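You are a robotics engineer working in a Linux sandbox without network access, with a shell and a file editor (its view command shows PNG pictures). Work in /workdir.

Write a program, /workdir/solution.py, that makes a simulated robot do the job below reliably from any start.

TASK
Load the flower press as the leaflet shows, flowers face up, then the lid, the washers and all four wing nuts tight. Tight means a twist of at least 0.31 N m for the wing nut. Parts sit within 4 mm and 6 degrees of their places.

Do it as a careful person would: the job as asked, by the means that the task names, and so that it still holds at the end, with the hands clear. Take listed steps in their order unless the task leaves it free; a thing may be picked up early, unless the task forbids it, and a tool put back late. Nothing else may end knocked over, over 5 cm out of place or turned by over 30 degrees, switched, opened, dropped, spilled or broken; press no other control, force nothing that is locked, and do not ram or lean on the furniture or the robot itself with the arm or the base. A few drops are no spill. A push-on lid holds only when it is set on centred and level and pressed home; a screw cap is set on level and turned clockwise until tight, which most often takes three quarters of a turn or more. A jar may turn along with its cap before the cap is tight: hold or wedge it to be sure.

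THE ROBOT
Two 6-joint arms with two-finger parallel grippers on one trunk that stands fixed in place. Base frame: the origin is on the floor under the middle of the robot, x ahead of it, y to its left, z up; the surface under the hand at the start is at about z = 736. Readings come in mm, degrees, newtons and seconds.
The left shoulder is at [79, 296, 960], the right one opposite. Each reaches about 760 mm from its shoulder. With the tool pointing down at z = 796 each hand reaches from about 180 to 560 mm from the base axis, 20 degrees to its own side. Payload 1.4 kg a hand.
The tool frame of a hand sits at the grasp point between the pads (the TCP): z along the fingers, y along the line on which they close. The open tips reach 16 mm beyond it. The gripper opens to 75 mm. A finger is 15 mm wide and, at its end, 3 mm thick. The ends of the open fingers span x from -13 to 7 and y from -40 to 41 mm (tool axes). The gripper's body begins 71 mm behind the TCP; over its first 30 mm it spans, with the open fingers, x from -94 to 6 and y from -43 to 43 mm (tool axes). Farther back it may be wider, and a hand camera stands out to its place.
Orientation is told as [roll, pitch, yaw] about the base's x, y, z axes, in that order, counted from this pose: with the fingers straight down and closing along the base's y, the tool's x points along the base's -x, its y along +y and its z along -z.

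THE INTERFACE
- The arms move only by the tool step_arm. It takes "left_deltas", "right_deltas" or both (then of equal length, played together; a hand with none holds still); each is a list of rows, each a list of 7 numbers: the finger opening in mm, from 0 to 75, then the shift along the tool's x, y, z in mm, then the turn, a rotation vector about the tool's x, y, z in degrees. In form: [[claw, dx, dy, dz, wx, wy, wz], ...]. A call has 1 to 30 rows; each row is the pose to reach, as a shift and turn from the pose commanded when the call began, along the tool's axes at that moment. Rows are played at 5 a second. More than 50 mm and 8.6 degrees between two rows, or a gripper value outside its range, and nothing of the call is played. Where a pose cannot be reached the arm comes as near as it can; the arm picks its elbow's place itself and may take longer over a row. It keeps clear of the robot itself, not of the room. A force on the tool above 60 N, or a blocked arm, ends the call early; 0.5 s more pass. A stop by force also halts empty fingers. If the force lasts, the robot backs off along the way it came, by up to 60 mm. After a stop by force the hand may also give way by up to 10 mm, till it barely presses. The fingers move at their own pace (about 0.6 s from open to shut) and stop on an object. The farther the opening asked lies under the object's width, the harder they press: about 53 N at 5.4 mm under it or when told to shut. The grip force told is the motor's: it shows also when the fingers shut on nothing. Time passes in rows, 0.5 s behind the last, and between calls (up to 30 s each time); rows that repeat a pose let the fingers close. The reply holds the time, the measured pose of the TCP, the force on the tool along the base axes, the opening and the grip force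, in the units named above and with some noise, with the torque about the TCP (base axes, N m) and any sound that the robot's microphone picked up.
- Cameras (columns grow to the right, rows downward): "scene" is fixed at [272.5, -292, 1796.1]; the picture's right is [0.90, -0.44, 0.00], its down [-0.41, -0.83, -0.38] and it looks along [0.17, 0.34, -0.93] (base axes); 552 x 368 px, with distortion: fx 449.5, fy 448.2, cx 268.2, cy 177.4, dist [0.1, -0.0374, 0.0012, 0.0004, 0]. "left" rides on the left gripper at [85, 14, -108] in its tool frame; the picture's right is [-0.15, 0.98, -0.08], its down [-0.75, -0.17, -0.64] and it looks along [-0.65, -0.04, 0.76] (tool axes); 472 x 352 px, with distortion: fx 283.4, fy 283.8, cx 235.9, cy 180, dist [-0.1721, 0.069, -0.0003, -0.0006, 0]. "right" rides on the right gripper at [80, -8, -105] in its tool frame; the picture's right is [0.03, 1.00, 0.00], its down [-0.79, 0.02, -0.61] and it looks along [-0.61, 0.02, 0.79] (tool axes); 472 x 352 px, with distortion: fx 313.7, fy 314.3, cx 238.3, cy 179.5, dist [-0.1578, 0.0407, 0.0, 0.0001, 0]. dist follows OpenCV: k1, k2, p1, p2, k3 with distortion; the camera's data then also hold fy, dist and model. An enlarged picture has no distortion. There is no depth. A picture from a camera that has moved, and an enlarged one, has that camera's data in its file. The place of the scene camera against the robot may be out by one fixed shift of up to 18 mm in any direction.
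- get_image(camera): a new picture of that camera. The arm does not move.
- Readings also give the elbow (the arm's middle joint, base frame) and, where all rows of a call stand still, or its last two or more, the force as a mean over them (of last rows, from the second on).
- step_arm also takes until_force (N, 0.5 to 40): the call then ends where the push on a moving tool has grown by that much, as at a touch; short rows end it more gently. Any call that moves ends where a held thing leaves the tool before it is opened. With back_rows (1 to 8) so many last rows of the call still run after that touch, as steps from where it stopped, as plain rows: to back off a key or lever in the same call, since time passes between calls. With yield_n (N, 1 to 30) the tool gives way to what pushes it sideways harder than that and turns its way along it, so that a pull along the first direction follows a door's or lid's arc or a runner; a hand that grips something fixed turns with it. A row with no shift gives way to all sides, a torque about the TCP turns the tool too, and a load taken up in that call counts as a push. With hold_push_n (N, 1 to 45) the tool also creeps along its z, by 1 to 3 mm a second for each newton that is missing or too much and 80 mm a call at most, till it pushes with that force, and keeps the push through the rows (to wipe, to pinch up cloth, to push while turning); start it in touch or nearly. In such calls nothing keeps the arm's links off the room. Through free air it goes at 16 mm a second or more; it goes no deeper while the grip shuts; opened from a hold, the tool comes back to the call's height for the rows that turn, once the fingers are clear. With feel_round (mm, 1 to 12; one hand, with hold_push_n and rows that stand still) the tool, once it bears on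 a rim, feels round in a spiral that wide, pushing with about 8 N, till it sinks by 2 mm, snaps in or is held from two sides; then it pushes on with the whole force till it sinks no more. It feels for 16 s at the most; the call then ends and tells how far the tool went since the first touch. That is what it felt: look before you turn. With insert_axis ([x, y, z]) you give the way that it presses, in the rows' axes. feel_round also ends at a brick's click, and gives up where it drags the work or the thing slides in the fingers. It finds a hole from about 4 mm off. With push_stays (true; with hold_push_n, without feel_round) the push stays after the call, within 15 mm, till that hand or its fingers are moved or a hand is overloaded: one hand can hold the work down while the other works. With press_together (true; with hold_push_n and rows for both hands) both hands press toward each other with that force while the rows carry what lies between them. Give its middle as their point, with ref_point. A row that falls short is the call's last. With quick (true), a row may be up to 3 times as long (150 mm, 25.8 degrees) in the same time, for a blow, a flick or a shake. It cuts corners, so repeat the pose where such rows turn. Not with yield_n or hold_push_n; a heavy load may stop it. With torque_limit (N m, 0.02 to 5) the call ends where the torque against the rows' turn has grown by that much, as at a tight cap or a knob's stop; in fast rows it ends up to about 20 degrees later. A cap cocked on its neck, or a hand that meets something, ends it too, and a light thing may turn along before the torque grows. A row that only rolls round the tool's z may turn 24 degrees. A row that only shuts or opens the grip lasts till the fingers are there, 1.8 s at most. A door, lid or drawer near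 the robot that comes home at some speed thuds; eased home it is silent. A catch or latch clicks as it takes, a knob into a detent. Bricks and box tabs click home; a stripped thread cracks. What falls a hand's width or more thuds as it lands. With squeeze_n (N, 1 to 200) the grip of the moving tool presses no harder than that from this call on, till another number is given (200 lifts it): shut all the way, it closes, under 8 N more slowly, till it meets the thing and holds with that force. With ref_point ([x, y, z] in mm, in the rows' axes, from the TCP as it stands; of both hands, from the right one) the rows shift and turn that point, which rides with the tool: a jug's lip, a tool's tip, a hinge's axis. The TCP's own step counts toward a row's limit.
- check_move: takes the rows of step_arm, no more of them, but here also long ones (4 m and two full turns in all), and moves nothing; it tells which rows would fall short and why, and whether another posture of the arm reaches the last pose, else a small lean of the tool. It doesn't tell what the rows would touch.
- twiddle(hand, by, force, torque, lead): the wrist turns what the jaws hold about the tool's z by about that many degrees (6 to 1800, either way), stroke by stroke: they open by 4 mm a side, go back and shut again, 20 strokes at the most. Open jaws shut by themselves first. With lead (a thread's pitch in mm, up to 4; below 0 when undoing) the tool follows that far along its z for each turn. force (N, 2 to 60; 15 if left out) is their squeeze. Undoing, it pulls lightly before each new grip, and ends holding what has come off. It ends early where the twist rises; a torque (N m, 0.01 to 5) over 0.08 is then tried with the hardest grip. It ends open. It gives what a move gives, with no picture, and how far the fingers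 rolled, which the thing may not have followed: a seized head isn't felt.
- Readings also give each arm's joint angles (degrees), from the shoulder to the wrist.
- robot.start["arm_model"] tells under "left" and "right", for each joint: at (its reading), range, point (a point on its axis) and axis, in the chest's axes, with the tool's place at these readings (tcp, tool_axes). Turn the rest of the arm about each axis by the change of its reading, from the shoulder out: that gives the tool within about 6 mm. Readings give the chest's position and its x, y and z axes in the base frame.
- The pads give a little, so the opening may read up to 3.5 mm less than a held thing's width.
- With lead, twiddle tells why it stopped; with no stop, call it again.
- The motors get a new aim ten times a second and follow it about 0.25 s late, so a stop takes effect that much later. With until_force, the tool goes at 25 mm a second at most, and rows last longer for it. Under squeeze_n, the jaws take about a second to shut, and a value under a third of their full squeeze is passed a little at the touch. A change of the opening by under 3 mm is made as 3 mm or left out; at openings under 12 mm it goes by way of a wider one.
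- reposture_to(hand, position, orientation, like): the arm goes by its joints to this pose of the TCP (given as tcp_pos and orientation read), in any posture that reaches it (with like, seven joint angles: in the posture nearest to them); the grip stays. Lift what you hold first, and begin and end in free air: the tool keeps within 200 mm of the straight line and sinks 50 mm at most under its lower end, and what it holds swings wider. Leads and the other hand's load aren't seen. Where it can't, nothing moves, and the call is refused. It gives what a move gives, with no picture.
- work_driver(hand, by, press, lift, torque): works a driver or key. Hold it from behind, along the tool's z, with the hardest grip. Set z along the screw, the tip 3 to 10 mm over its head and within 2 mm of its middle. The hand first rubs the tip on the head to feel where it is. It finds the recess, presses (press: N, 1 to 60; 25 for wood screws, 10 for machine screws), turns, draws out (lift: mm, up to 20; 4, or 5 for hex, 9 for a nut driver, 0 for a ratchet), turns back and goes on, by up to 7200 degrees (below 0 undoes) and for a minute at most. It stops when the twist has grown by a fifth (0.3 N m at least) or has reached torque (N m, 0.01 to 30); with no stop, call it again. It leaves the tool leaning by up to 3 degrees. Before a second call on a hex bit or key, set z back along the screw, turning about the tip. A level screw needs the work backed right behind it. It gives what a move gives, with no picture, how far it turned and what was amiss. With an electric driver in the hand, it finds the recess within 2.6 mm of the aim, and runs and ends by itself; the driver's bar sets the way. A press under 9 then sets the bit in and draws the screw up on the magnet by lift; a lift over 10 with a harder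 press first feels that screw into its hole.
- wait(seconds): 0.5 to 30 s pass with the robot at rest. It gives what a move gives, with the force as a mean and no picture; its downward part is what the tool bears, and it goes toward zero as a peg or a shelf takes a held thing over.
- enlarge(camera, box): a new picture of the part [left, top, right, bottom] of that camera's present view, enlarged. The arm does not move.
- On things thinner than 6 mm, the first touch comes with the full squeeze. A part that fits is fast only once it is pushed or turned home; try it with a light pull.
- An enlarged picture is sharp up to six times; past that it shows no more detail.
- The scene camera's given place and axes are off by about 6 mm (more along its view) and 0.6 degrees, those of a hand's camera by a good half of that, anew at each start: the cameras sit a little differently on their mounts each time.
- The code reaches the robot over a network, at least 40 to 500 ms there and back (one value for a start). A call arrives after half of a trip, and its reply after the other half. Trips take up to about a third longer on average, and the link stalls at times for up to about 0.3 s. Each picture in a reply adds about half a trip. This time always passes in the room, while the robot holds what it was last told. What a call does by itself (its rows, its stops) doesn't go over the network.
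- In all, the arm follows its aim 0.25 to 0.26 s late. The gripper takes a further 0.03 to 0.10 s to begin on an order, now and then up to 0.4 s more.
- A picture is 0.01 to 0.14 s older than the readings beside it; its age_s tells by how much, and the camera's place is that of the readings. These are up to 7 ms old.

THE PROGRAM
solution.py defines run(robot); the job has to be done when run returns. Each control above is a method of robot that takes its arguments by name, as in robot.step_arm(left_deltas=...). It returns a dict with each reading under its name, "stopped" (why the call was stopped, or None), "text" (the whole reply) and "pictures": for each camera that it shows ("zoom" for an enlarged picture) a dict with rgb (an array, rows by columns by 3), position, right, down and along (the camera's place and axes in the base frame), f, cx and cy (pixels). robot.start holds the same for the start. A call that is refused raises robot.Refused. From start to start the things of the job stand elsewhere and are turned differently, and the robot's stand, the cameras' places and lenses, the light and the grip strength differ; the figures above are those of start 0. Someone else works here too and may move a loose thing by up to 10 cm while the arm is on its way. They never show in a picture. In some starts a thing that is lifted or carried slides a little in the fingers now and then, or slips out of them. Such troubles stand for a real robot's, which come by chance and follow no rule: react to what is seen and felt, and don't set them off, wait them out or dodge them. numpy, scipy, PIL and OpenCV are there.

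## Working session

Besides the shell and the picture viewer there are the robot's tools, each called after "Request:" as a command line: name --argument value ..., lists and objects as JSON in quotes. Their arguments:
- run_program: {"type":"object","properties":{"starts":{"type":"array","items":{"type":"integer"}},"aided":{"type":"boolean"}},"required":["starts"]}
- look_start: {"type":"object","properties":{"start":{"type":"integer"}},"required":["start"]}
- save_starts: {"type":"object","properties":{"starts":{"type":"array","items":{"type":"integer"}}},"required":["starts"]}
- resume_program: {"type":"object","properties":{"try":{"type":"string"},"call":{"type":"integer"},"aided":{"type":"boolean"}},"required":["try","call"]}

Start 0 reads:
time_s: 0.0
left_tcp_pos: [321.3, 232.9, 957.9]
left_orientation: [0.6, -0.3, -0.4]
left_force: [-0.4, -0.3, 0.7]
left_ft_torque: [0.02, 0.0, 0.02]
left_opening: 75.0
left_grip_force: 0.0
left_joint angles: [12.8, 8.8, 0.0, 100.1, 70.9, 90.7, 12.5]
left_elbow: [119.0, 286.9, 1221.2]
right_tcp_pos: [281.2, -436.9, 956.0]
right_orientation: [0.0, 1.0, -0.5]
right_force: [1.0, -0.7, 0.1]
right_ft_torque: [0.01, 0.0, -0.01]
right_opening: 75.0
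right_grip_force: 0.0
right_joint angles: [-27.2, 6.9, 0.0, 102.9, 71.1, 90.4, -26.6]
right_elbow: [106.0, -323.0, 1221.8]
chest position: [0.1, -0.1, 960.0]
chest axes: [[1.0, 0.0, 0.0], [0.0, 1.0, 0.0], [0.0, 0.0, 1.0]]
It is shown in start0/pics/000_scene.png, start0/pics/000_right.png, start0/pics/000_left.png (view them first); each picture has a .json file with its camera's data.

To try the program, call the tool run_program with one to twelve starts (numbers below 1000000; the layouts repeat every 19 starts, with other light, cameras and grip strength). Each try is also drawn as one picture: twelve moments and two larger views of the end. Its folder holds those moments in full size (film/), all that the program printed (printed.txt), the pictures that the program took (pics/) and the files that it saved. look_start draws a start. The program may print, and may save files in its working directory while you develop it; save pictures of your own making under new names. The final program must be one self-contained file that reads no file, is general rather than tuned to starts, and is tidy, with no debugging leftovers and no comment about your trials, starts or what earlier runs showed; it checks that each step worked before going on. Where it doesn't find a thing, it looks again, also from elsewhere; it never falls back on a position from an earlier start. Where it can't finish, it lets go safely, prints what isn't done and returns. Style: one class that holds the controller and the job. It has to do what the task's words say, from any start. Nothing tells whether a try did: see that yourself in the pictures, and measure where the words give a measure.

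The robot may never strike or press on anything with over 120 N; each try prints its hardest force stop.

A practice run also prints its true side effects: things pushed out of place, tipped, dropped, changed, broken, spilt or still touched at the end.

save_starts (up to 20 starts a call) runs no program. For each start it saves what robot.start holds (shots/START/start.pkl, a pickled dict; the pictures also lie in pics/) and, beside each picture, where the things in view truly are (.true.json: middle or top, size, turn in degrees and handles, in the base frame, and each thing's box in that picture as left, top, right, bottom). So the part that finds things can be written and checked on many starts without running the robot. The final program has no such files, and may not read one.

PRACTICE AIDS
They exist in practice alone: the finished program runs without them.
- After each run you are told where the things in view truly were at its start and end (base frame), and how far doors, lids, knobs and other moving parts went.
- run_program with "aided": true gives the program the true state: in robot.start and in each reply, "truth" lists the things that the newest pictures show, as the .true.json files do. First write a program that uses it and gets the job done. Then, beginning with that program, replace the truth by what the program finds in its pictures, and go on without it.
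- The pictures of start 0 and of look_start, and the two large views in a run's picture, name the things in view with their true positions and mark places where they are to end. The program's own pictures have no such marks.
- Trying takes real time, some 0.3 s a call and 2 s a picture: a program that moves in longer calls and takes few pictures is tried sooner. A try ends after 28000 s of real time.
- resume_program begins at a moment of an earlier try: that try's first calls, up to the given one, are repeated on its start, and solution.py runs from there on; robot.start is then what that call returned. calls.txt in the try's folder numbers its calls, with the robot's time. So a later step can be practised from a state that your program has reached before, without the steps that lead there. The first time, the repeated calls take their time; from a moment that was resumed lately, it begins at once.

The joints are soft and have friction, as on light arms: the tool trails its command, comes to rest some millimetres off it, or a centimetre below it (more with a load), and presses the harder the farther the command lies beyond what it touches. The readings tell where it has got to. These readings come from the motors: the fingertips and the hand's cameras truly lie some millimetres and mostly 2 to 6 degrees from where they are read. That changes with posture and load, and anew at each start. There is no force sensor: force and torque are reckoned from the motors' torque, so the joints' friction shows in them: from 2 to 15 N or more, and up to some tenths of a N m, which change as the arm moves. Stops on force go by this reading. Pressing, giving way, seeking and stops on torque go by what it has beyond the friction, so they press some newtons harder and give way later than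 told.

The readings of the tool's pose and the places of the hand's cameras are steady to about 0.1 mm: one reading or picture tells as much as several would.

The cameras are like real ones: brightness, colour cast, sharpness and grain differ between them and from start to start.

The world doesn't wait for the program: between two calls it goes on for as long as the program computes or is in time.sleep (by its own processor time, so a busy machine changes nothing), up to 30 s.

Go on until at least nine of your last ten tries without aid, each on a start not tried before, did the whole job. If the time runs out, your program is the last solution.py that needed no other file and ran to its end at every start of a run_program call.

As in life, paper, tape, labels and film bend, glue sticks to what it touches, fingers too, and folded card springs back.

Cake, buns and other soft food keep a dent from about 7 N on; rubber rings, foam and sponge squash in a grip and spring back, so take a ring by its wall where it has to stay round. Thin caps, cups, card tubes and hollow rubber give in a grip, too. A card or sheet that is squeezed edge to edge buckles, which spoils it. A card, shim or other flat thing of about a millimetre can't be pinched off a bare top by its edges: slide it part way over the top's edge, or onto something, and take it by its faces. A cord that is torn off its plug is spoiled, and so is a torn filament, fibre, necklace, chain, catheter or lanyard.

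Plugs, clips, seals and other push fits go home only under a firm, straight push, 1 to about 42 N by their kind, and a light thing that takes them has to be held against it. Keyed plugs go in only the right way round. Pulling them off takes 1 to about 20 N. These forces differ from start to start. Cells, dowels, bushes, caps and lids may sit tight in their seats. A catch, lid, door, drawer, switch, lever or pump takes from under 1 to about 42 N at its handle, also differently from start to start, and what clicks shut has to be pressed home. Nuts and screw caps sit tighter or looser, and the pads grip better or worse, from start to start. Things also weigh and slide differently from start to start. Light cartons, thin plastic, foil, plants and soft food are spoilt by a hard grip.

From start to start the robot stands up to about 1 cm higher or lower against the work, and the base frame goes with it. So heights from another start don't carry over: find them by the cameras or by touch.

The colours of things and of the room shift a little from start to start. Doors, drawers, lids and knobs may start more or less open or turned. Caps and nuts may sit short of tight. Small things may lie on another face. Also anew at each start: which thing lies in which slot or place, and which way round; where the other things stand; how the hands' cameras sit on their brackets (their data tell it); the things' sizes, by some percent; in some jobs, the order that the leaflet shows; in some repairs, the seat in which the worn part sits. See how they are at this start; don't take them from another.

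```bash
cd /workdir; ls -laR . | head -50; cat start0/pics/*.json; nproc; free -g; python3 -V
```

```text
.:
total 16
drwxr-xr-x  4 agent agent 4096 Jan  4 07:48 .
drwxr-xr-x 22 root  root  4096 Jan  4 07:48 ..
drwxr-xr-x  2 agent agent 4096 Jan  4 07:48 pics
drwxr-xr-x  3 agent agent 4096 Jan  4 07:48 start0

./pics:
total 8
drwxr-xr-x 2 agent agent 4096 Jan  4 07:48 .
drwxr-xr-x 4 agent agent 4096 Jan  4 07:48 ..

./start0:
total 12
drwxr-xr-x 3 agent agent 4096 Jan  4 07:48 .
drwxr-xr-x 4 agent agent 4096 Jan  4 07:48 ..
drwxr-xr-x 2 agent agent 4096 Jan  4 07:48 pics

./start0/pics:
total 764
drwxr-xr-x 2 agent agent   4096 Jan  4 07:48 .
drwxr-xr-x 3 agent agent   4096 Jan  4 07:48 ..
-rw-r--r-- 1 agent agent    274 Jan  1  1970 000_left.json
-rw-r--r-- 1 agent agent 209642 Jan  1  1970 000_left.png
-rw-r--r-- 1 agent agent    269 Jan  1  1970 000_right.json
-rw-r--r-- 1 agent agent 190972 Jan  1  1970 000_right.png
-rw-r--r-- 1 agent agent    272 Jan  1  1970 000_scene.json
-rw-r--r-- 1 agent agent 352329 Jan  1  1970 000_scene.png
{"position": [235.2, 245.8, 1065.3], "right": [0.1595, 0.9826, 0.0947], "down": [0.741, -0.1825, 0.6462], "along": [0.6523, -0.033, -0.7572], "f": 283.4, "cx": 235.9, "cy": 180.0, "fy": 283.8, "dist": [-0.1721, 0.069, -0.0003, -0.0006, 0], "model": "radial", "age_s": 0.021}{"position": [202.3, -444.5, 1063.7], "right": [-0.0156, 0.9999, 0.0026], "down": [0.8029, 0.011, 0.596], "along": [0.5959, 0.0114, -0.803], "f": 313.7, "cx": 238.3, "cy": 179.5, "fy": 314.3, "dist": [-0.1578, 0.0407, 0.0, 0.0001, 0], "model": "radial", "age_s": 0.045}{"position": [272.5, -292.0, 1796.1], "right": [0.8976, -0.4408, 0.0], "down": [-0.4084, -0.8315, -0.3767], "along": [0.1661, 0.3381, -0.9263], "f": 449.5, "cx": 268.2, "cy": 177.4, "fy": 448.2, "dist":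 [0.1, -0.0374, 0.0012, 0.0004, 0], "model": "radial", "age_s": 0.035}2
               total        used        free      shared  buff/cache   available
Mem:               3           0           3           0           0           3
Swap:              0           0           0
Python 3.13.15
```

View /workdir/start0/pics/000_scene.png

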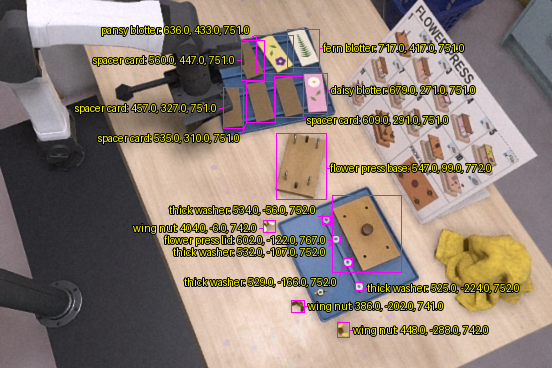

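View /workdir/start0/pics/000_right.png

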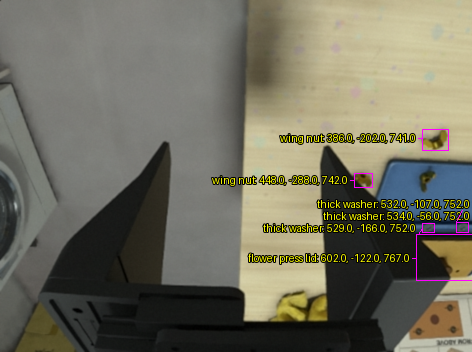

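View /workdir/start0/pics/000_left.png

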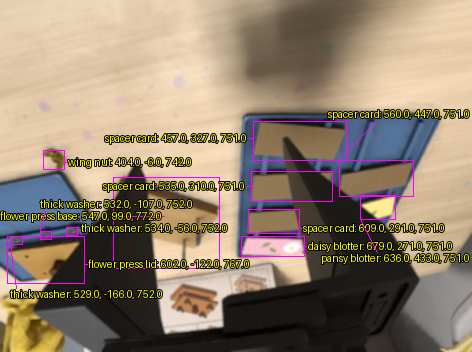

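Request:
save_starts --starts '[0,1,2,3,4,5,6,7,8,9,10,11,12,13,14,15,16,17,18,19]'

```text
shots/0: start.pkl, pics/000_scene.true.json, pics/000_right.true.json, pics/000_left.true.json
shots/1: start.pkl, pics/000_scene.true.json, pics/000_right.true.json, pics/000_left.true.json
shots/2: start.pkl, pics/000_scene.true.json, pics/000_right.true.json, pics/000_left.true.json
shots/3: start.pkl, pics/000_scene.true.json, pics/000_right.true.json, pics/000_left.true.json
shots/4: start.pkl, pics/000_scene.true.json, pics/000_right.true.json, pics/000_left.true.json
shots/5: start.pkl, pics/000_scene.true.json, pics/000_right.true.json, pics/000_left.true.json
shots/6: start.pkl, pics/000_scene.true.json, pics/000_right.true.json, pics/000_left.true.json
shots/7: start.pkl, pics/000_scene.true.json, pics/000_right.true.json, pics/000_left.true.json
shots/8: start.pkl, pics/000_scene.true.json, pics/000_right.true.json, pics/000_left.true.json
shots/9: start.pkl, pics/000_scene.true.json, pics/000_right.true.json, pics/000_left.true.json
shots/10: start.pkl, pics/000_scene.true.json, pics/000_right.true.json, pics/000_left.true.json
shots/11: start.pkl, pics/000_scene.true.json, pics/000_right.true.json, pics/000_left.true.json
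shots/12: start.pkl, pics/000_scene.true.json, pics/000_right.true.json, pics/000_left.true.json
shots/13: start.pkl, pics/000_scene.true.json, pics/000_right.true.json, pics/000_left.true.json
shots/14: start.pkl, pics/000_scene.true.json, pics/000_right.true.json, pics/000_left.true.json
shots/15: start.pkl, pics/000_scene.true.json, pics/000_right.true.json, pics/000_left.true.json
shots/16: start.pkl, pics/000_scene.true.json, pics/000_right.true.json, pics/000_left.true.json
shots/17: start.pkl, pics/000_scene.true.json, pics/000_right.true.json, pics/000_left.true.json
shots/18: start.pkl, pics/000_scene.true.json, pics/000_right.true.json, pics/000_left.true.json
shots/19: start.pkl, pics/000_scene.true.json, pics/000_right.true.json, pics/000_left.true.json
```

Request:
look_start --start 1

```text
time_s: 0.0
left_tcp_pos: [271.4, 448.6, 964.2]
left_orientation: [0.0, 1.1, 0.5]
left_force: [0.8, 0.6, -0.6]
left_ft_torque: [0.0, 0.0, 0.0]
left_opening: 75.0
left_grip_force: 0.1
left_joint angles: [-29.9, 6.1, 0.0, 102.0, 72.9, 90.5, -29.4]
left_elbow: [102.0, 324.0, 1222.9]
right_tcp_pos: [254.1, -477.1, 1022.0]
right_orientation: [-0.5, 0.0, -0.4]
right_force: [0.3, 0.1, -0.1]
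right_ft_torque: [0.01, 0.02, -0.01]
right_opening: 75.0
right_grip_force: 0.0
right_joint angles: [-36.5, 5.8, 0.0, 88.9, 85.0, 90.4, -36.1]
right_elbow: [98.3, -328.0, 1223.0]
chest position: [0.1, 0.1, 960.0]
chest axes: [[1.0, 0.0, 0.0], [0.0, 1.0, 0.0], [0.0, 0.0, 1.0]]
pictures: runs/002_start1/pics/000_scene.png, runs/002_start1/pics/000_right.png, runs/002_start1/pics/000_left.png
```

```bash
cd /workdir; ls -R shots/0; python3 -c "
import json
for n in ['scene','left']:
  d=json.load(open('shots/0/pics/000_%s.true.json'%n))
  print(type(d))
  for t in (d if isinstance(d,list) else d.items()): print(t)
import pickle
s=pickle.load(open('shots/0/start.pkl','rb'))
for k,v in s.items():
  if k!='pictures': print(k,':',v)
for k,v in s['pictures'].items(): print(k,{a:(b if a!='rgb' else b.shape) for a,b in v.items()})
"; pip list 2>/dev/null
```

```text
shots/0:
pics
start.pkl

shots/0/pics:
000_left.json
000_left.png
000_left.true.json
000_right.json
000_right.png
000_right.true.json
000_scene.json
000_scene.png
000_scene.true.json
<class 'dict'>
('time_s', 0.0)
('things', [{'name': 'flower press base', 'centre': [547.0, 99.0, 772.0], 'size': [159.0, 95.0, 73.0], 'yaw': 51.0, 'tilt': 0, 'foot_top_z': [736.0, 809.0], 'box': [276, 133, 326, 199]}, {'name': 'spacer card', 'centre': [609.0, 291.0, 751.0], 'size': [119.0, 50.0, 4.0], 'yaw': -102.0, 'tilt': 0, 'foot_top_z': [749.0, 753.0], 'box': [274, 76, 303, 117]}, {'name': 'daisy blotter', 'centre': [679.0, 271.0, 751.0], 'size': [119.0, 50.0, 4.0], 'yaw': 69.0, 'tilt': 0, 'foot_top_z': [749.0, 753.0], 'box': [303, 73, 327, 113]}, {'name': 'spacer card', 'centre': [457.0, 327.0, 751.0], 'size': [119.0, 50.0, 4.0], 'yaw': 71.0, 'tilt': 0, 'foot_top_z': [749.0, 753.0], 'box': [223, 87, 243, 128]}, {'name': 'pansy blotter',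 'centre': [636.0, 433.0, 751.0], 'size': [119.0, 50.0, 4.0], 'yaw': -86.0, 'tilt': 0, 'foot_top_z': [749.0, 753.0], 'box': [256, 35, 293, 73]}, {'name': 'spacer card', 'centre': [560.0, 447.0, 751.0], 'size': [119.0, 50.0, 4.0], 'yaw': 87.0, 'tilt': 0, 'foot_top_z': [749.0, 753.0], 'box': [241, 40, 264, 80]}, {'name': 'fern blotter', 'centre': [717.0, 417.0, 751.0], 'size': [119.0, 50.0, 4.0], 'yaw': 83.0, 'tilt': 0, 'foot_top_z': [749.0, 753.0], 'box': [287, 29, 319, 67]}, {'name': 'spacer card', 'centre': [535.0, 310.0, 751.0], 'size': [119.0, 50.0, 4.0], 'yaw': -102.0, 'tilt': 0, 'foot_top_z': [749.0, 753.0], 'box': [246, 81, 275, 122]}, {'name': 'flower press lid', 'centre': [602.0, -122.0, 767.0], 'size': [159.0, 95.0, 34.0], 'yaw': -94.0, 'tilt': 0, 'foot_top_z': [750.0, 784.0], 'box': [332, 195, 401, 272]}, {'name': 'thick washer', 'centre': [534.0, -56.0, 752.0], 'size': [18.0, 18.0, 3.0], 'yaw': -92.0, 'tilt': 0, 'foot_top_z': [750.0, 753.0], 'box': [322, 216, 330, 224]}, {'name': 'thick washer', 'centre': [532.0, -107.0, 752.0], 'size': [18.0, 18.0, 3.0], 'yaw': 79.0, 'tilt': 0, 'foot_top_z': [750.0, 753.0], 'box': [332, 235, 340, 243]}, {'name': 'thick washer', 'centre': [529.0, -166.0, 752.0], 'size': [18.0, 18.0, 3.0], 'yaw': -96.0, 'tilt': 0, 'foot_top_z': [750.0, 753.0], 'box': [343, 258, 352, 266]}, {'name': 'thick washer', 'centre': [525.0, -224.0, 752.0], 'size': [18.0, 18.0, 3.0], 'yaw': -68.0, 'tilt': 0, 'foot_top_z': [750.0, 753.0], 'box': [355, 282, 363, 290]}, {'name': 'wing nut', 'centre': [404.0, -6.0, 742.0], 'size': [32.0, 15.0, 18.0], 'yaw': 14.0, 'tilt': 96, 'foot_top_z': [734.0, 750.0], 'box': [263, 220, 275, 232]}, {'name': 'wing nut', 'centre': [448.0, -288.0, 742.0], 'size': [32.0, 15.0, 18.0], 'yaw': 86.0, 'tilt': 96, 'foot_top_z': [734.0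, 750.0], 'box': [337, 322, 349, 337]}, {'name': 'wing nut', 'centre': [386.0, -202.0, 741.0], 'size': [32.0, 15.0, 18.0], 'yaw': -60.0, 'tilt': 118, 'foot_top_z': [731.0, 752.0], 'box': [291, 300, 304, 312]}])
<class 'dict'>
('time_s', 0.0)
('things', [{'name': 'flower press base', 'centre': [547.0, 99.0, 772.0], 'size': [159.0, 95.0, 73.0], 'yaw': 51.0, 'tilt': 0, 'foot_top_z': [736.0, 809.0], 'box': [113, 177, 219, 268]}, {'name': 'spacer card', 'centre': [609.0, 291.0, 751.0], 'size': [119.0, 50.0, 4.0], 'yaw': -102.0, 'tilt': 0, 'foot_top_z': [749.0, 753.0], 'box': [248, 209, 299, 233]}, {'name': 'daisy blotter', 'centre': [679.0, 271.0, 751.0], 'size': [119.0, 50.0, 4.0], 'yaw': 69.0, 'tilt': 0, 'foot_top_z': [749.0, 753.0], 'box': [241, 236, 304, 256]}, {'name': 'spacer card', 'centre': [457.0, 327.0, 751.0], 'size': [119.0, 50.0, 4.0], 'yaw': 71.0, 'tilt': 0, 'foot_top_z': [749.0, 753.0], 'box': [253, 121, 346, 160]}, {'name': 'pansy blotter', 'centre': [636.0, 433.0, 751.0], 'size': [119.0, 50.0, 4.0], 'yaw': -86.0, 'tilt': 0, 'foot_top_z': [749.0, 753.0], 'box': [360, 195, 395, 219]}, {'name': 'spacer card', 'centre': [560.0, 447.0, 751.0], 'size': [119.0, 50.0, 4.0], 'yaw': 87.0, 'tilt': 0, 'foot_top_z': [749.0, 753.0], 'box': [339, 160, 413, 196]}, {'name': 'fern blotter', 'centre': [717.0, 417.0, 751.0], 'size': [119.0, 50.0, 4.0], 'yaw': 83.0, 'tilt': 0, 'foot_top_z': [749.0, 753.0]}, {'name': 'spacer card', 'centre': [535.0, 310.0, 751.0], 'size': [119.0, 50.0, 4.0], 'yaw': -102.0, 'tilt': 0, 'foot_top_z': [749.0, 753.0], 'box': [251, 171, 332, 201]}, {'name': 'flower press lid', 'centre': [602.0, -122.0, 767.0], 'size': [159.0, 95.0, 34.0], 'yaw': -94.0, 'tilt': 0, 'foot_top_z': [750.0, 784.0], 'box': [7, 236, 84, 283]}, {'name': 'thick washer', 'centre':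 [534.0, -56.0, 752.0], 'size': [18.0, 18.0, 3.0], 'yaw': -92.0, 'tilt': 0, 'foot_top_z': [750.0, 753.0], 'box': [66, 227, 77, 235]}, {'name': 'thick washer', 'centre': [532.0, -107.0, 752.0], 'size': [18.0, 18.0, 3.0], 'yaw': 79.0, 'tilt': 0, 'foot_top_z': [750.0, 753.0], 'box': [40, 231, 51, 239]}, {'name': 'thick washer', 'centre': [529.0, -166.0, 752.0], 'size': [18.0, 18.0, 3.0], 'yaw': -96.0, 'tilt': 0, 'foot_top_z': [750.0, 753.0], 'box': [10, 236, 22, 244]}, {'name': 'thick washer', 'centre': [525.0, -224.0, 752.0], 'size': [18.0, 18.0, 3.0], 'yaw': -68.0, 'tilt': 0, 'foot_top_z': [750.0, 753.0]}, {'name': 'wing nut', 'centre': [404.0, -6.0, 742.0], 'size': [32.0, 15.0, 18.0], 'yaw': 14.0, 'tilt': 96, 'foot_top_z': [734.0, 750.0], 'box': [43, 150, 64, 169]}, {'name': 'wing nut', 'centre': [448.0, -288.0, 742.0], 'size': [32.0, 15.0, 18.0], 'yaw': 86.0, 'tilt': 96, 'foot_top_z': [734.0, 750.0]}, {'name': 'wing nut', 'centre': [386.0, -202.0, 741.0], 'size': [32.0, 15.0, 18.0], 'yaw': -60.0, 'tilt': 118, 'foot_top_z': [731.0, 752.0]}])
stopped : None
text : time_s: 0.0
left_tcp_pos: [321.3, 232.9, 957.9]
left_orientation: [0.6, -0.3, -0.4]
left_force: [-0.4, -0.3, 0.7]
left_ft_torque: [0.02, 0.0, 0.02]
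left_opening: 75.0
left_grip_force: 0.0
left_joint angles: [12.8, 8.8, 0.0, 100.1, 70.9, 90.7, 12.5]
left_elbow: [119.0, 286.9, 1221.2]
right_tcp_pos: [281.2, -436.9, 956.0]
right_orientation: [0.0, 1.0, -0.5]
right_force: [1.0, -0.7, 0.1]
right_ft_torque: [0.01, 0.0, -0.01]
right_opening: 75.0
right_grip_force: 0.0
right_joint angles: [-27.2, 6.9, 0.0, 102.9, 71.1, 90.4, -26.6]
right_elbow: [106.0, -323.0, 1221.8]
chest position: [0.1, -0.1, 960.0]
chest axes: [[1.0, 0.0, 0.0], [0.0, 1.0, 0.0], [0.0, 0.0, 1.0]]
time_s : 0.0
left_tcp_pos : [321.3, 232.9, 957.9]
left_orientation : [0.6, -0.3, -0.4]
left_force : [-0.4, -0.3, 0.7]
left_ft_torque : [0.02, 0.0, 0.02]
left_opening : 75.0
left_grip_force : 0.0
left_joint angles : [12.8, 8.8, 0.0, 100.1, 70.9, 90.7, 12.5]
left_elbow : [119.0, 286.9, 1221.2]
right_tcp_pos : [281.2, -436.9, 956.0]
right_orientation : [0.0, 1.0, -0.5]
right_force : [1.0, -0.7, 0.1]
right_ft_torque : [0.01, 0.0, -0.01]
right_opening : 75.0
right_grip_force : 0.0
right_joint angles : [-27.2, 6.9, 0.0, 102.9, 71.1, 90.4, -26.6]
right_elbow : [106.0, -323.0, 1221.8]
chest position : [0.1, -0.1, 960.0]
chest axes : [[1.0, 0.0, 0.0], [0.0, 1.0, 0.0], [0.0, 0.0, 1.0]]
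arm_model : {'left': {'at': [12.82, 8.81, 0.0, 100.05, 70.93, 90.66, 12.47], 'range': [[-148.0, 173.0], [-88.0, 118.0], [0.0, 0.0], [2.0, 175.0], [-88.0, 88.0], [2.0, 178.0], [-118.0, 118.0]], 'point': [[60.0, 300.0, -40.9], [79.5, 295.5, 0.0], [79.5, 295.5, 0.0], [118.9, 286.6, 260.9], [363.9, 230.8, 238.4], [402.7, 222.0, 164.6], [364.4, 231.1, 129.1]], 'axis': [[0.0, 0.0, -1.0], [0.2219, 0.9751, 0.0], [0.0, 0.0, 0.0], [0.2219, 0.9751, 0.0], [0.2219, 0.9751, 0.0], [0.9751, -0.2219, 0.0036], [-0.0061, -0.0104, 0.9999]], 'slides': [False, False, False, False, False, False, False], 'tcp': [321.2, 232.8, -2.1], 'tool_axes': [[-1.0, 0.0062, -0.006], [0.0061, 0.9999, 0.0105], [0.0061, 0.0104, -0.9999]]}, 'right': {'at': [-27.16, 6.86, 0.0, 102.94, 71.08, 90.41, -26.63], 'range': [[-148.0, 173.0], [-88.0, 118.0], [0.0, 0.0], [2.0, 175.0], [-88.0, 88.0], [2.0, 178.0], [-118.0, 118.0]], 'point': [[60.0, -300.0, -40.9], [77.8, -309.1, 0.0], [77.8, -309.1, 0.0], [105.9, -323.5, 262.1], [329.0, -438.0, 235.6], [363.2, -455.5, 161.0], [327.4, -437.5, 126.3]], 'axis': [[0.0, 0.0, 1.0], [0.4564, 0.8898, 0.0], [0.0, 0.0, 0.0], [0.4564, 0.8898, 0.0], [0.4564, 0.8898, 0.0], [-0.8896, 0.4564, 0.0154], [-0.017, 0.0006, -0.9999]], 'slides': [False, False, False, False, False, False, False], 'tcp': [281.2, -437.0, -3.9], 'tool_axes': [[-0.9998, 0.0092, 0.017], [0.0092, 1.0, 0.0004], [-0.017, 0.0006, -0.9999]]}}
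scene {'position': array([ 272.5, -292. , 1796.1]), 'right': array([ 0.8976, -0.4408,  0.    ]), 'down': array([-0.4084, -0.8315, -0.3767]), 'along': array([ 0.1661,  0.3381, -0.9263]), 'f': 449.5, 'cx': 268.2, 'cy': 177.4, 'fy': 448.2, 'dist': array([ 0.1   , -0.0374,  0.0012,  0.0004,  0.    ]), 'model': 'radial', 'age_s': 0.035, 'rgb': (368, 552, 3)}
right {'position': array([ 202.3, -444.5, 1063.7]), 'right': array([-0.0156,  0.9999,  0.0026]), 'down': array([0.8029, 0.011 , 0.596 ]), 'along': array([ 0.5959,  0.0114, -0.803 ]), 'f': 313.7, 'cx': 238.3, 'cy': 179.5, 'fy': 314.3, 'dist': array([-1.578e-01,  4.070e-02,  0.000e+00,  1.000e-04,  0.000e+00]), 'model': 'radial', 'age_s': 0.045, 'rgb': (352, 472, 3)}
left {'position': array([ 235.2,  245.8, 1065.3]), 'right': array([0.1595, 0.9826, 0.0947]), 'down': array([ 0.741 , -0.1825,  0.6462]), 'along': array([ 0.6523, -0.033 , -0.7572]), 'f': 283.4, 'cx': 235.9, 'cy': 180.0, 'fy': 283.8, 'dist': array([-0.1721,  0.069 , -0.0003, -0.0006,  0.    ]), 'model': 'radial', 'age_s': 0.021, 'rgb': (352, 472, 3)}
```

View /workdir/runs/002_start1/pics/000_scene.png

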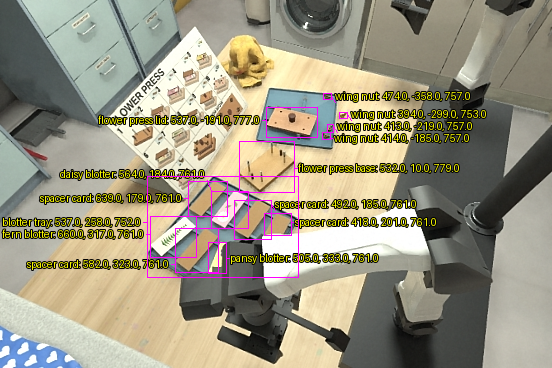

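```bash
cd /workdir; mkdir -p tmp; cat > tmp/mont.py <<'E'
import pickle,numpy as np,cv2,json
ims=[]
for i in range(20):
    s=pickle.load(open(f'shots/{i}/start.pkl','rb'))
    p=s['pictures']['scene']
    im=p['rgb'].copy(); cv2.putText(im,str(i),(5,25),0,1,(255,0,0),2)
    ims.append(im)
    print(i,p['rgb'].shape,p['position'],p['along'],p['f'],s['left_tcp_pos'],s['right_tcp_pos'], s['pictures']['left']['f'], s['pictures']['right']['f'])
for k in range(0,20,9):
    g=ims[k:k+9]
    while len(g)%3: g.append(g[0]*0)
    m=np.vstack([np.hstack(g[j:j+3]) for j in range(0,len(g),3)])
    cv2.imwrite(f'tmp/m{k}.png',m[...,::-1])
E
python3 tmp/mont.py; python3 -c "
import cv2,scipy,numpy,PIL;print(cv2.__version__,scipy.__version__,numpy.__version__)
import importlib
for m in ['torch','sklearn','matplotlib','skimage','numba','mujoco']:
  try: importlib.import_module(m);print(m,'ok')
  except Exception as e: print(m,'no')
"; which gcc g++ cc
```

```text
0 (368, 552, 3) [ 272.5 -292.  1796.1] [ 0.1661  0.3381 -0.9263] 449.5 [321.3, 232.9, 957.9] [281.2, -436.9, 956.0] 283.4 313.7
1 (368, 552, 3) [ 224.9  573.  1641.2] [ 0.237  -0.5169 -0.8226] 354.5 [271.4, 448.6, 964.2] [254.1, -477.1, 1022.0] 334.2 275.7
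2 (368, 552, 3) [   8.5  694.  1346.6] [ 0.5336 -0.6356 -0.5579] 483.5 [287.1, 174.3, 1026.5] [300.6, -145.0, 985.8] 309.6 269.9
3 (368, 552, 3) [ 173.   815.3 1406. ] [ 0.3361 -0.7088 -0.6201] 390.5 [281.7, 181.9, 1014.2] [273.3, -446.5, 963.6] 331.9 308.7
4 (368, 552, 3) [   4.9 -745.6 1096.9] [ 0.5557  0.7765 -0.297 ] 468.3 [268.3, 452.4, 964.2] [290.1, -163.3, 990.1] 310.6 309.6
5 (368, 552, 3) [ 265.4 -576.2 1647.4] [ 0.2643  0.5982 -0.7565] 448.6 [258.3, 465.5, 962.9] [265.4, -456.5, 963.7] 331.4 295.6
6 (368, 552, 3) [ 181.9  538.4 1632.2] [ 0.2547 -0.4843 -0.837 ] 336.5 [262.6, 458.5, 962.6] [262.2, -465.7, 1014.5] 299.2 323.6
7 (368, 552, 3) [ 196.9  472.3 1635.9] [ 0.3426 -0.4893 -0.802 ] 433.6 [280.2, 438.6, 990.9] [376.3, -208.8, 957.4] 342.9 329.3
8 (368, 552, 3) [ 160.    71.6 1829.2] [ 0.256  -0.112  -0.9602] 397.7 [267.2, 458.4, 964.9] [259.7, -467.1, 962.2] 284.1 313.2
9 (368, 552, 3) [  75.3  232.1 2116.3] [ 0.2977 -0.1867 -0.9362] 487.6 [301.7, 141.9, 989.8] [280.5, -441.3, 1003.9] 317.3 321.5
10 (368, 552, 3) [  81.2  842.6 1764.4] [ 0.3313 -0.6193 -0.7118] 497.4 [270.6, 449.0, 961.2] [344.1, -191.5, 964.2] 328.7 291.7
11 (368, 552, 3) [  66.  -436.5 1616.1] [ 0.4232  0.547  -0.7223] 492.5 [296.1, 264.6, 1019.7] [297.7, -403.9, 964.6] 286.5 303.3
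12 (368, 552, 3) [  93.3  745.9 1981.8] [ 0.2589 -0.4509 -0.8542] 487.6 [231.9, 498.5, 957.9] [284.8, -422.8, 957.5] 303.8 268.8
13 (368, 552, 3) [ 251.9  554.5 1645.4] [ 0.2222 -0.5058 -0.8336] 388.5 [257.7, 469.3, 957.9] [269.7, -456.9, 958.7] 317.4 350.6
14 (368, 552, 3) [ 386.6 -693.6 1597.3] [ 0.1063  0.6097 -0.7855] 416.7 [283.2, 426.3, 958.6] [235.0, -494.0, 960.5] 345.6 289.9
15 (368, 552, 3) [ 213.9  110.6 1824.9] [ 0.2905  0.0143 -0.9568] 497.4 [251.6, 479.3, 984.1] [277.1, -445.3, 1005.4] 308.9 337.7
16 (368, 552, 3) [ 269.3 -465.2 1705.3] [ 0.2423  0.535  -0.8093] 465.8 [230.8, 498.7, 968.2] [287.6, -424.0, 968.5] 331.4 343.7
17 (368, 552, 3) [ 341.3  623.2 1616.4] [ 0.1533 -0.5326 -0.8324] 365.4 [244.7, 484.3, 967.8] [317.7, -97.0, 970.6] 327.3 318.6
18 (368, 552, 3) [ 197.6  219.8 1810.4] [ 0.215  -0.2007 -0.9558] 487.1 [335.5, 209.1, 968.7] [284.2, -433.4, 1000.0] 314.5 328.7
19 (368, 552, 3) [ 276.6  729.6 1568. ] [ 0.2386 -0.6094 -0.7561] 402.8 [296.9, 553.5, 959.5] [279.9, -436.1, 956.5] 312.5 304.6
4.12.0 1.16.1 2.3.5
torch no
sklearn no
matplotlib no
skimage no
numba no
mujoco okwhich: no gcc in (/usr/local/sbin:/usr/local/bin:/usr/sbin:/usr/bin:/sbin:/bin)
which: no g++ in (/usr/local/sbin:/usr/local/bin:/usr/sbin:/usr/bin:/sbin:/bin)
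which: no cc in (/usr/local/sbin:/usr/local/bin:/usr/sbin:/usr/bin:/sbin:/bin)
```

View /workdir/tmp/m0.png

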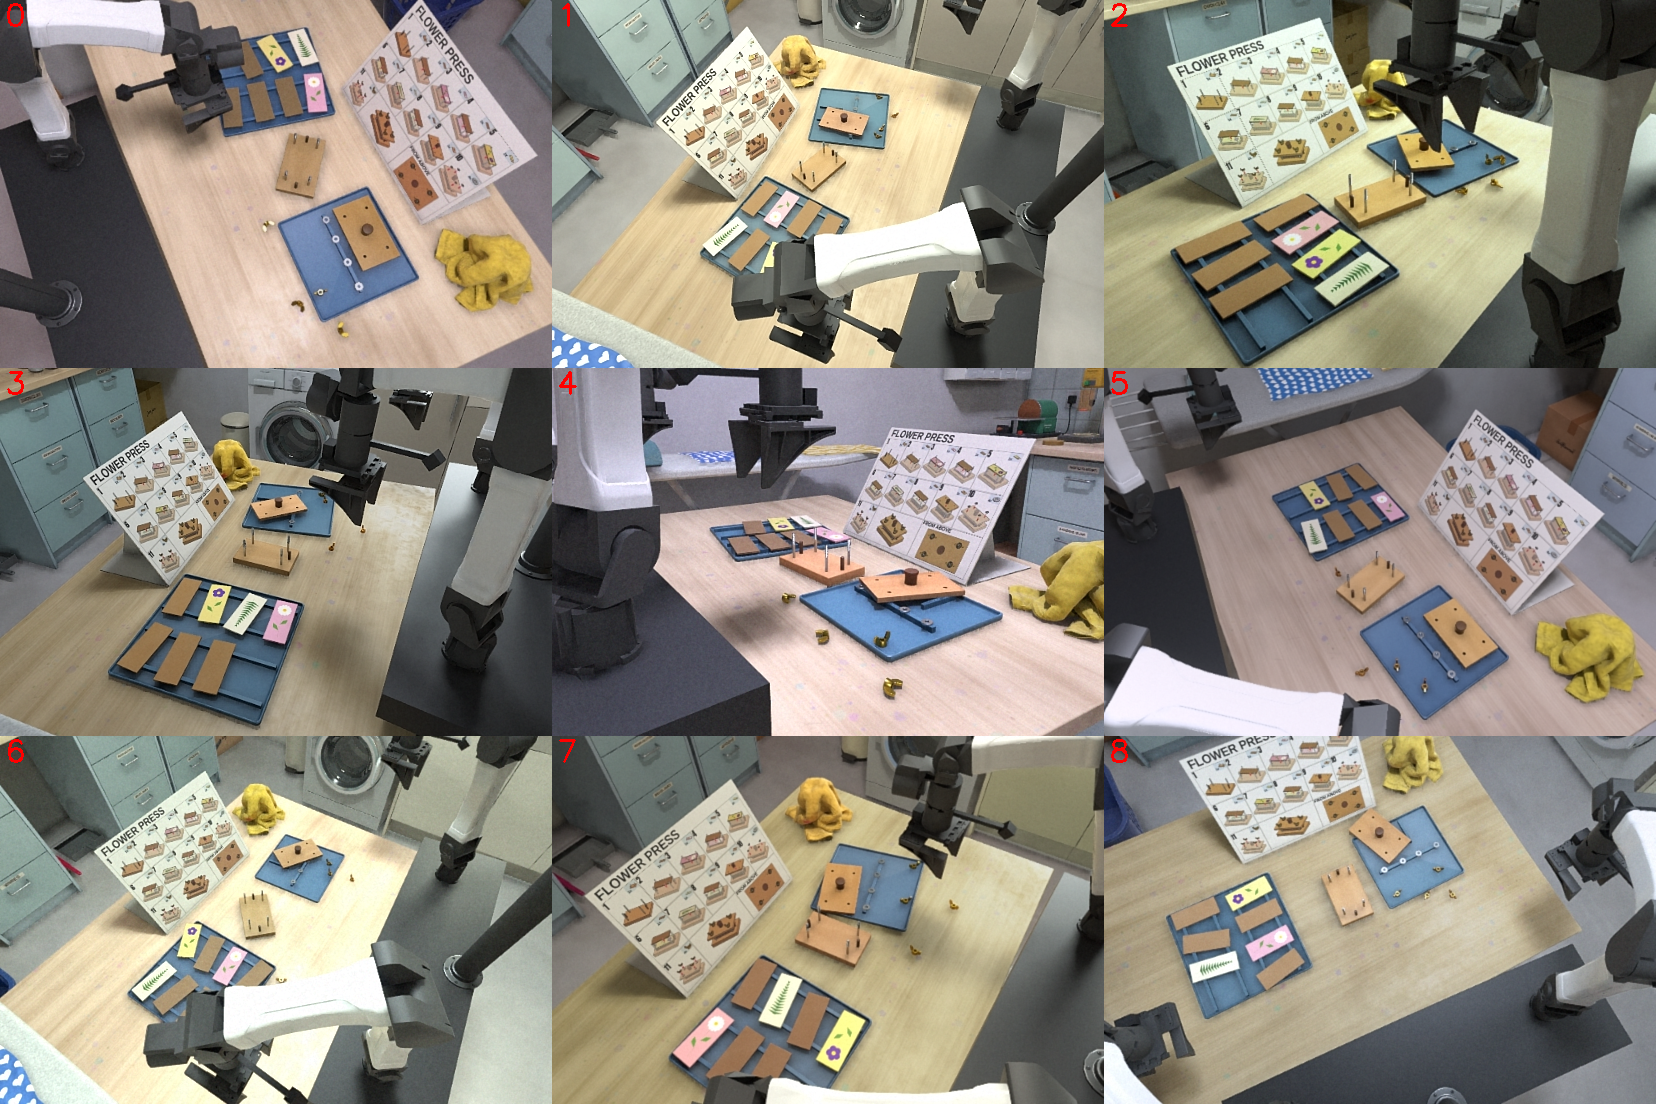

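View /workdir/tmp/m9.png

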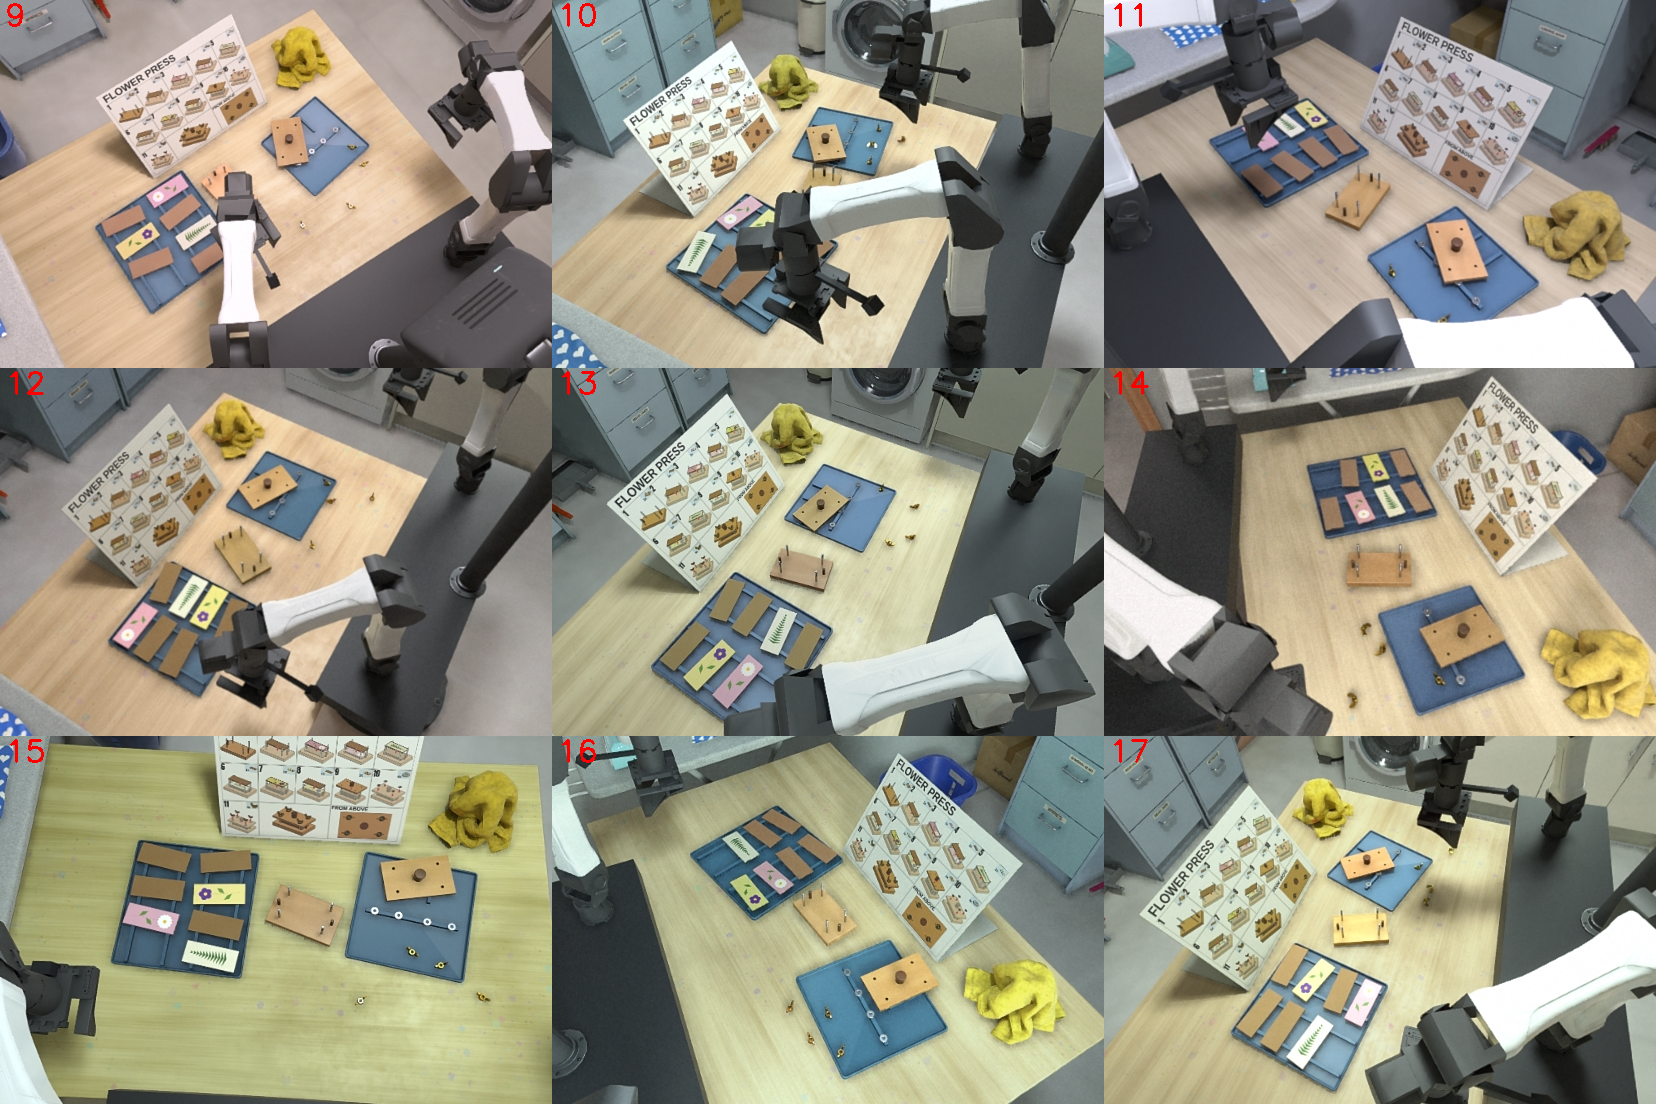

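```bash
cd /workdir; cat > tmp/tr.py <<'E'
import json
def truth(i):
    out={}
    for n in ['scene','left','right']:
        d=json.load(open(f'/workdir/shots/{i}/pics/000_{n}.true.json'))
        for t in d['things']:
            out[(t['name'],tuple(t.get('centre',t.get('top',[]))))]=t
    return list(out.values())
if __name__=='__main__':
  T={i:truth(i) for i in range(20)}
  names=sorted({t['name'] for i in T for t in T[i]})
  print(names)
  for n in names:
    if n in('spacer card','fern blotter','pansy blotter'): continue
    print(n)
    for i in T:
        s=''
        for t in T[i]:
            if t['name']==n:
                s+=' %s %s y%d t%d|'%([int(x) for x in t['centre']],[int(x) for x in t['size']] if not s else '',t['yaw'],t['tilt'])
                ex={k:v for k,v in t.items() if k not in('name','centre','size','yaw','tilt','box','foot_top_z')}
                if ex: s+=str(ex)
                if n=='thick washer': break
        if s: print(' ',i,s)
E
python3 tmp/tr.py
cat > solution.py <<'E'
import numpy as np, cv2
def proj(p,X):
    d=np.array(X)-p['position']; z=d@p['along']; x=d@p['right']/z; y=d@p['down']/z
    r=x*x+y*y; k=p['dist']; s=1+k[0]*r+k[1]*r*r
    return p['cx']+p['f']*x*s,p['cy']+p['fy']*y*s
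def run(robot):
    p=robot.start['pictures']['scene']
    print(robot.start.keys())
    print(robot.start['truth'])
    def z(X,w):
        u,v=proj(p,X); h=w*2/3
        r=robot.enlarge(camera='scene',box=[int(max(0,u-w/2)),int(max(0,v-h/2)),int(min(552,u+w/2)),int(min(368,v+h/2))])
        q=r['pictures']['zoom']; print({k:(v if k!='rgb' else v.shape) for k,v in q.items()}); print(r.keys(), r['text'])
    z([780,0,880],260)
    for t in robot.start['truth']:
        if t['name'] in('flower press base','flower press lid','wing nut','daisy blotter'): z(t['centre'],92 if t['name']!='flower press base' else 120)
    z([800,120,930],92);z([800,-60,930],92);z([780,120,830],92);z([780,-60,830],92)
E
```

```text
['blotter tray', 'daisy blotter', 'fern blotter', 'flower press base', 'flower press lid', 'iron', 'pansy blotter', 'spacer card', 'thick washer', 'wing nut', 'wing nut tray']
blotter tray
  1  [537, 258, 752] [286, 296, 14] y-96 t0|
  3  [504, 379, 749] [299, 309, 14] y-84 t0|
daisy blotter
  0  [679, 271, 751] [119, 50, 4] y69 t0|
  1  [564, 184, 761] [112, 47, 4] y84 t0|
  2  [540, 239, 754] [123, 51, 4] y87 t0|
  3  [394, 290, 758] [115, 48, 4] y-81 t0|
  4  [650, 171, 759] [121, 51, 4] y-87 t0|
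  5  [664, 246, 760] [113, 47, 4] y96 t0|
  6  [499, 221, 758] [115, 48, 4] y-88 t0|
  7  [627, 328, 750] [122, 51, 4] y-92 t0|
  8  [481, 246, 759] [118, 49, 4] y-84 t0|
  9  [643, 247, 759] [114, 48, 4] y93 t0|
  10  [675, 176, 757] [118, 49, 4] y75 t0|
  11  [427, 522, 762] [112, 47, 4] y91 t0|
  12  [649, 492, 755] [121, 51, 4] y90 t0|
  13  [513, 404, 755] [111, 46, 4] y-104 t0|
  14  [475, 138, 755] [118, 49, 4] y-79 t0|
  15  [518, 435, 750] [116, 48, 4] y-101 t0|
  16  [472, 316, 765] [114, 47, 4] y-71 t0|
  17  [446, 304, 764] [111, 46, 4] y-101 t0|
  18  [476, 429, 763] [114, 48, 4] y98 t0|
  19  [679, 271, 751] [119, 50, 4] y69 t0|
flower press base
  0  [547, 99, 772] [159, 95, 73] y51 t0|
  1  [532, 10, 779] [150, 90, 69] y71 t0|
  2  [502, 67, 776] [164, 98, 76] y-108 t0|
  3  [521, 100, 777] [153, 92, 71] y5 t0|
  4  [517, 9, 781] [162, 97, 75] y95 t0|
  5  [514, 19, 778] [150, 90, 69] y-158 t0|
  6  [523, 34, 778] [153, 92, 71] y130 t0|
  7  [550, -29, 772] [163, 98, 75] y-172 t0|
  8  [527, 5, 780] [158, 95, 73] y-180 t0|
  9  [551, 95, 779] [152, 91, 70] y-169 t0|
  10  [528, 14, 778] [157, 94, 73] y104 t0|
  11  [498, 190, 780] [149, 89, 69] y-157 t0|
  12  [525, 169, 776] [162, 97, 75] y153 t0|
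  13  [511, 89, 772] [148, 89, 68] y7 t0|
  14  [491, -81, 776] [157, 94, 73] y169 t0|
  15  [547, 93, 770] [155, 93, 72] y-109 t0|
  16  [545, 149, 784] [152, 91, 70] y101 t0|
  17  [513, 104, 783] [148, 89, 68] y-160 t0|
  18  [517, 114, 782] [152, 91, 70] y-98 t0|
  19  [547, 99, 772] [159, 95, 73] y51 t0|
flower press lid
  0  [602, -122, 767] [159, 95, 34] y-94 t0|
  1  [537, -191, 777] [150, 90, 32] y-175 t2|
  2  [539, -144, 771] [164, 98, 35] y139 t2|
  3  [587, -119, 773] [153, 92, 32] y45 t1|
  4  [575, -191, 777] [162, 97, 34] y-20 t1|
  5  [640, -186, 773] [150, 90, 32] y98 t0|
  6  [529, -264, 774] [153, 92, 32] y52 t2|
  7  [625, -170, 764] [163, 98, 35] y116 t2|
  8  [655, -147, 774] [158, 95, 33] y-156 t2|
  9  [589, -135, 775] [152, 91, 32] y157 t2|
  10  [606, -173, 774] [157, 94, 33] y-52 t1|
  11  [571, -53, 777] [149, 89, 32] y62 t2|
  12  [586, -76, 770] [162, 97, 34] y-117 t3|
  13  [550, -118, 768] [148, 89, 31] y-109 t3|
  14  [636, -293, 771] [157, 94, 33] y15 t1|
  15  [646, -157, 764] [155, 93, 33] y-80 t0|
  16  [622, -92, 779] [152, 91, 32] y-179 t0|
  17  [560, -124, 780] [148, 89, 31] y34 t1|
  18  [563, -76, 777] [152, 91, 32] y59 t3|
  19  [602, -122, 767] [159, 95, 34] y-94 t0|
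iron
  1  [283, 756, 958] [276, 113, 149] y-88 t0|{'handles': [[283.0, 746.0, 1011.0]]}
  6  [373, 812, 956] [276, 113, 149] y-95 t0|{'handles': [[372.0, 803.0, 1009.0]]}
  14  [267, 690, 959] [296, 121, 160] y-84 t0|{'handles': [[269.0, 680.0, 1015.0]]}
thick washer
  0  [534, -56, 752] [18, 18, 3] y-92 t0|
  2  [494, -204, 753] [18, 18, 3] y-106 t0|
  3  [523, -71, 757] [17, 17, 3] y112 t0|
  4  [506, -137, 760] [18, 18, 3] y-99 t1|
  5  [547, -109, 759] [17, 17, 3] y-75 t0|
  6  [485, -143, 757] [17, 17, 3] y-97 t0|
  7  [533, -156, 749] [18, 18, 3] y-67 t0|
  8  [553, -118, 760] [18, 18, 3] y-86 t0|
  9  [527, -176, 759] [17, 17, 3] y-79 t0|
  10  [552, -204, 757] [18, 18, 3] y-80 t0|
  11  [527, 3, 761] [17, 17, 3] y86 t0|
  12  [525, -1, 753] [18, 18, 3] y89 t0|
  13  [496, -78, 753] [17, 17, 3] y-88 t0|
  14  [578, -224, 754] [18, 18, 3] y101 t0|
  15  [564, -62, 749] [17, 17, 3] y85 t0|
  16  [525, -22, 764] [17, 17, 3] y-91 t0|
  17  [533, -49, 764] [17, 17, 3] y60 t0|
  18  [514, -27, 761] [17, 17, 3] y-95 t0|
  19  [534, -56, 752] [18, 18, 3] y-92 t0|
wing nut
  0  [404, -6, 742] [32, 15, 18] y14 t96| [448, -288, 742]  y86 t96| [386, -202, 741]  y-60 t118|
  1  [414, -185, 757] [30, 14, 17] y-9 t0| [413, -219, 757]  y76 t0| [394, -299, 753]  y-128 t0| [474, -358, 757]  y167 t0|
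  2  [394, -76, 744] [33, 15, 18] y87 t96| [390, -237, 748]  y158 t118| [353, -148, 744]  y-26 t118| [406, -212, 751]  y140 t0|
  3  [381, -16, 751] [31, 14, 17] y-101 t0| [326, -132, 751]  y116 t0| [475, -233, 754]  y-54 t0| [497, -265, 754]  y54 t0|
  4  [383, -85, 750] [32, 15, 18] y32 t96| [355, -382, 750]  y25 t96| [357, -229, 750]  y-117 t96| [413, -298, 757]  y-174 t0|
  5  [454, 87, 752] [30, 14, 17] y-82 t0| [478, -201, 756]  y68 t0| [406, -181, 752]  y177 t0|
  6  [352, 188, 751] [31, 14, 17] y27 t0| [318, -256, 751]  y131 t0| [392, -241, 755]  y-50 t0| [415, -282, 755]  y-31 t0|
  7  [367, -112, 743] [33, 15, 18] y-9 t0| [352, -293, 743]  y158 t0| [462, -236, 747]  y49 t0|
  8  [475, -124, 757] [32, 15, 18] y111 t0| [412, -264, 752]  y13 t0| [439, -198, 752]  y-54 t0|
  9  [351, -30, 752] [30, 14, 17] y-4 t0| [413, -287, 752]  y-100 t0| [326, -179, 752]  y27 t0| [476, -288, 756]  y51 t0|
  10  [457, -170, 754] [31, 15, 18] y93 t0| [482, -242, 751]  y-167 t118| [413, -314, 748]  y78 t96| [494, -320, 754]  y-58 t0|
  11  [435, -10, 758] [30, 14, 17] y-112 t0| [469, -234, 754]  y81 t0| [328, -192, 754]  y24 t0|
  12  [367, 35, 747] [32, 15, 18] y135 t0| [394, -138, 747]  y43 t0| [290, -215, 747]  y103 t0| [438, -191, 751]  y-21 t0|
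  13  [327, -93, 744] [30, 14, 17] y-2 t96| [280, -137, 744]  y35 t118| [302, -249, 744]  y44 t118| [415, -268, 750]  y-94 t0|
  14  [433, -235, 745] [31, 15, 18] y56 t118| [385, -386, 746]  y-87 t96| [458, -290, 745]  y-124 t118| [563, -378, 752]  y-62 t0|
  15  [363, -35, 743] [31, 15, 17] y131 t0| [387, -292, 743]  y-121 t0| [475, -145, 747]  y52 t0|
  16  [375, -44, 758] [30, 14, 17] y-142 t0| [388, -130, 758]  y94 t0| [444, -94, 762]  y91 t0|
  17  [357, -41, 754] [30, 14, 17] y-90 t118| [320, -260, 754]  y-91 t96| [356, -91, 754]  y123 t118| [406, -159, 761]  y-134 t0|
  18  [354, -18, 755] [30, 14, 17] y-144 t0| [437, -102, 759]  y109 t0| [422, -253, 755]  y177 t0| [430, -188, 759]  y117 t0|
  19  [404, -6, 742] [32, 15, 18] y14 t96| [452, -288, 741]  y86 t118| [385, -202, 741]  y-60 t118|
wing nut tray
  2  [514, -179, 745] [259, 259, 14] y-106 t0|
  10  [569, -230, 749] [254, 254, 15] y-80 t0|
```

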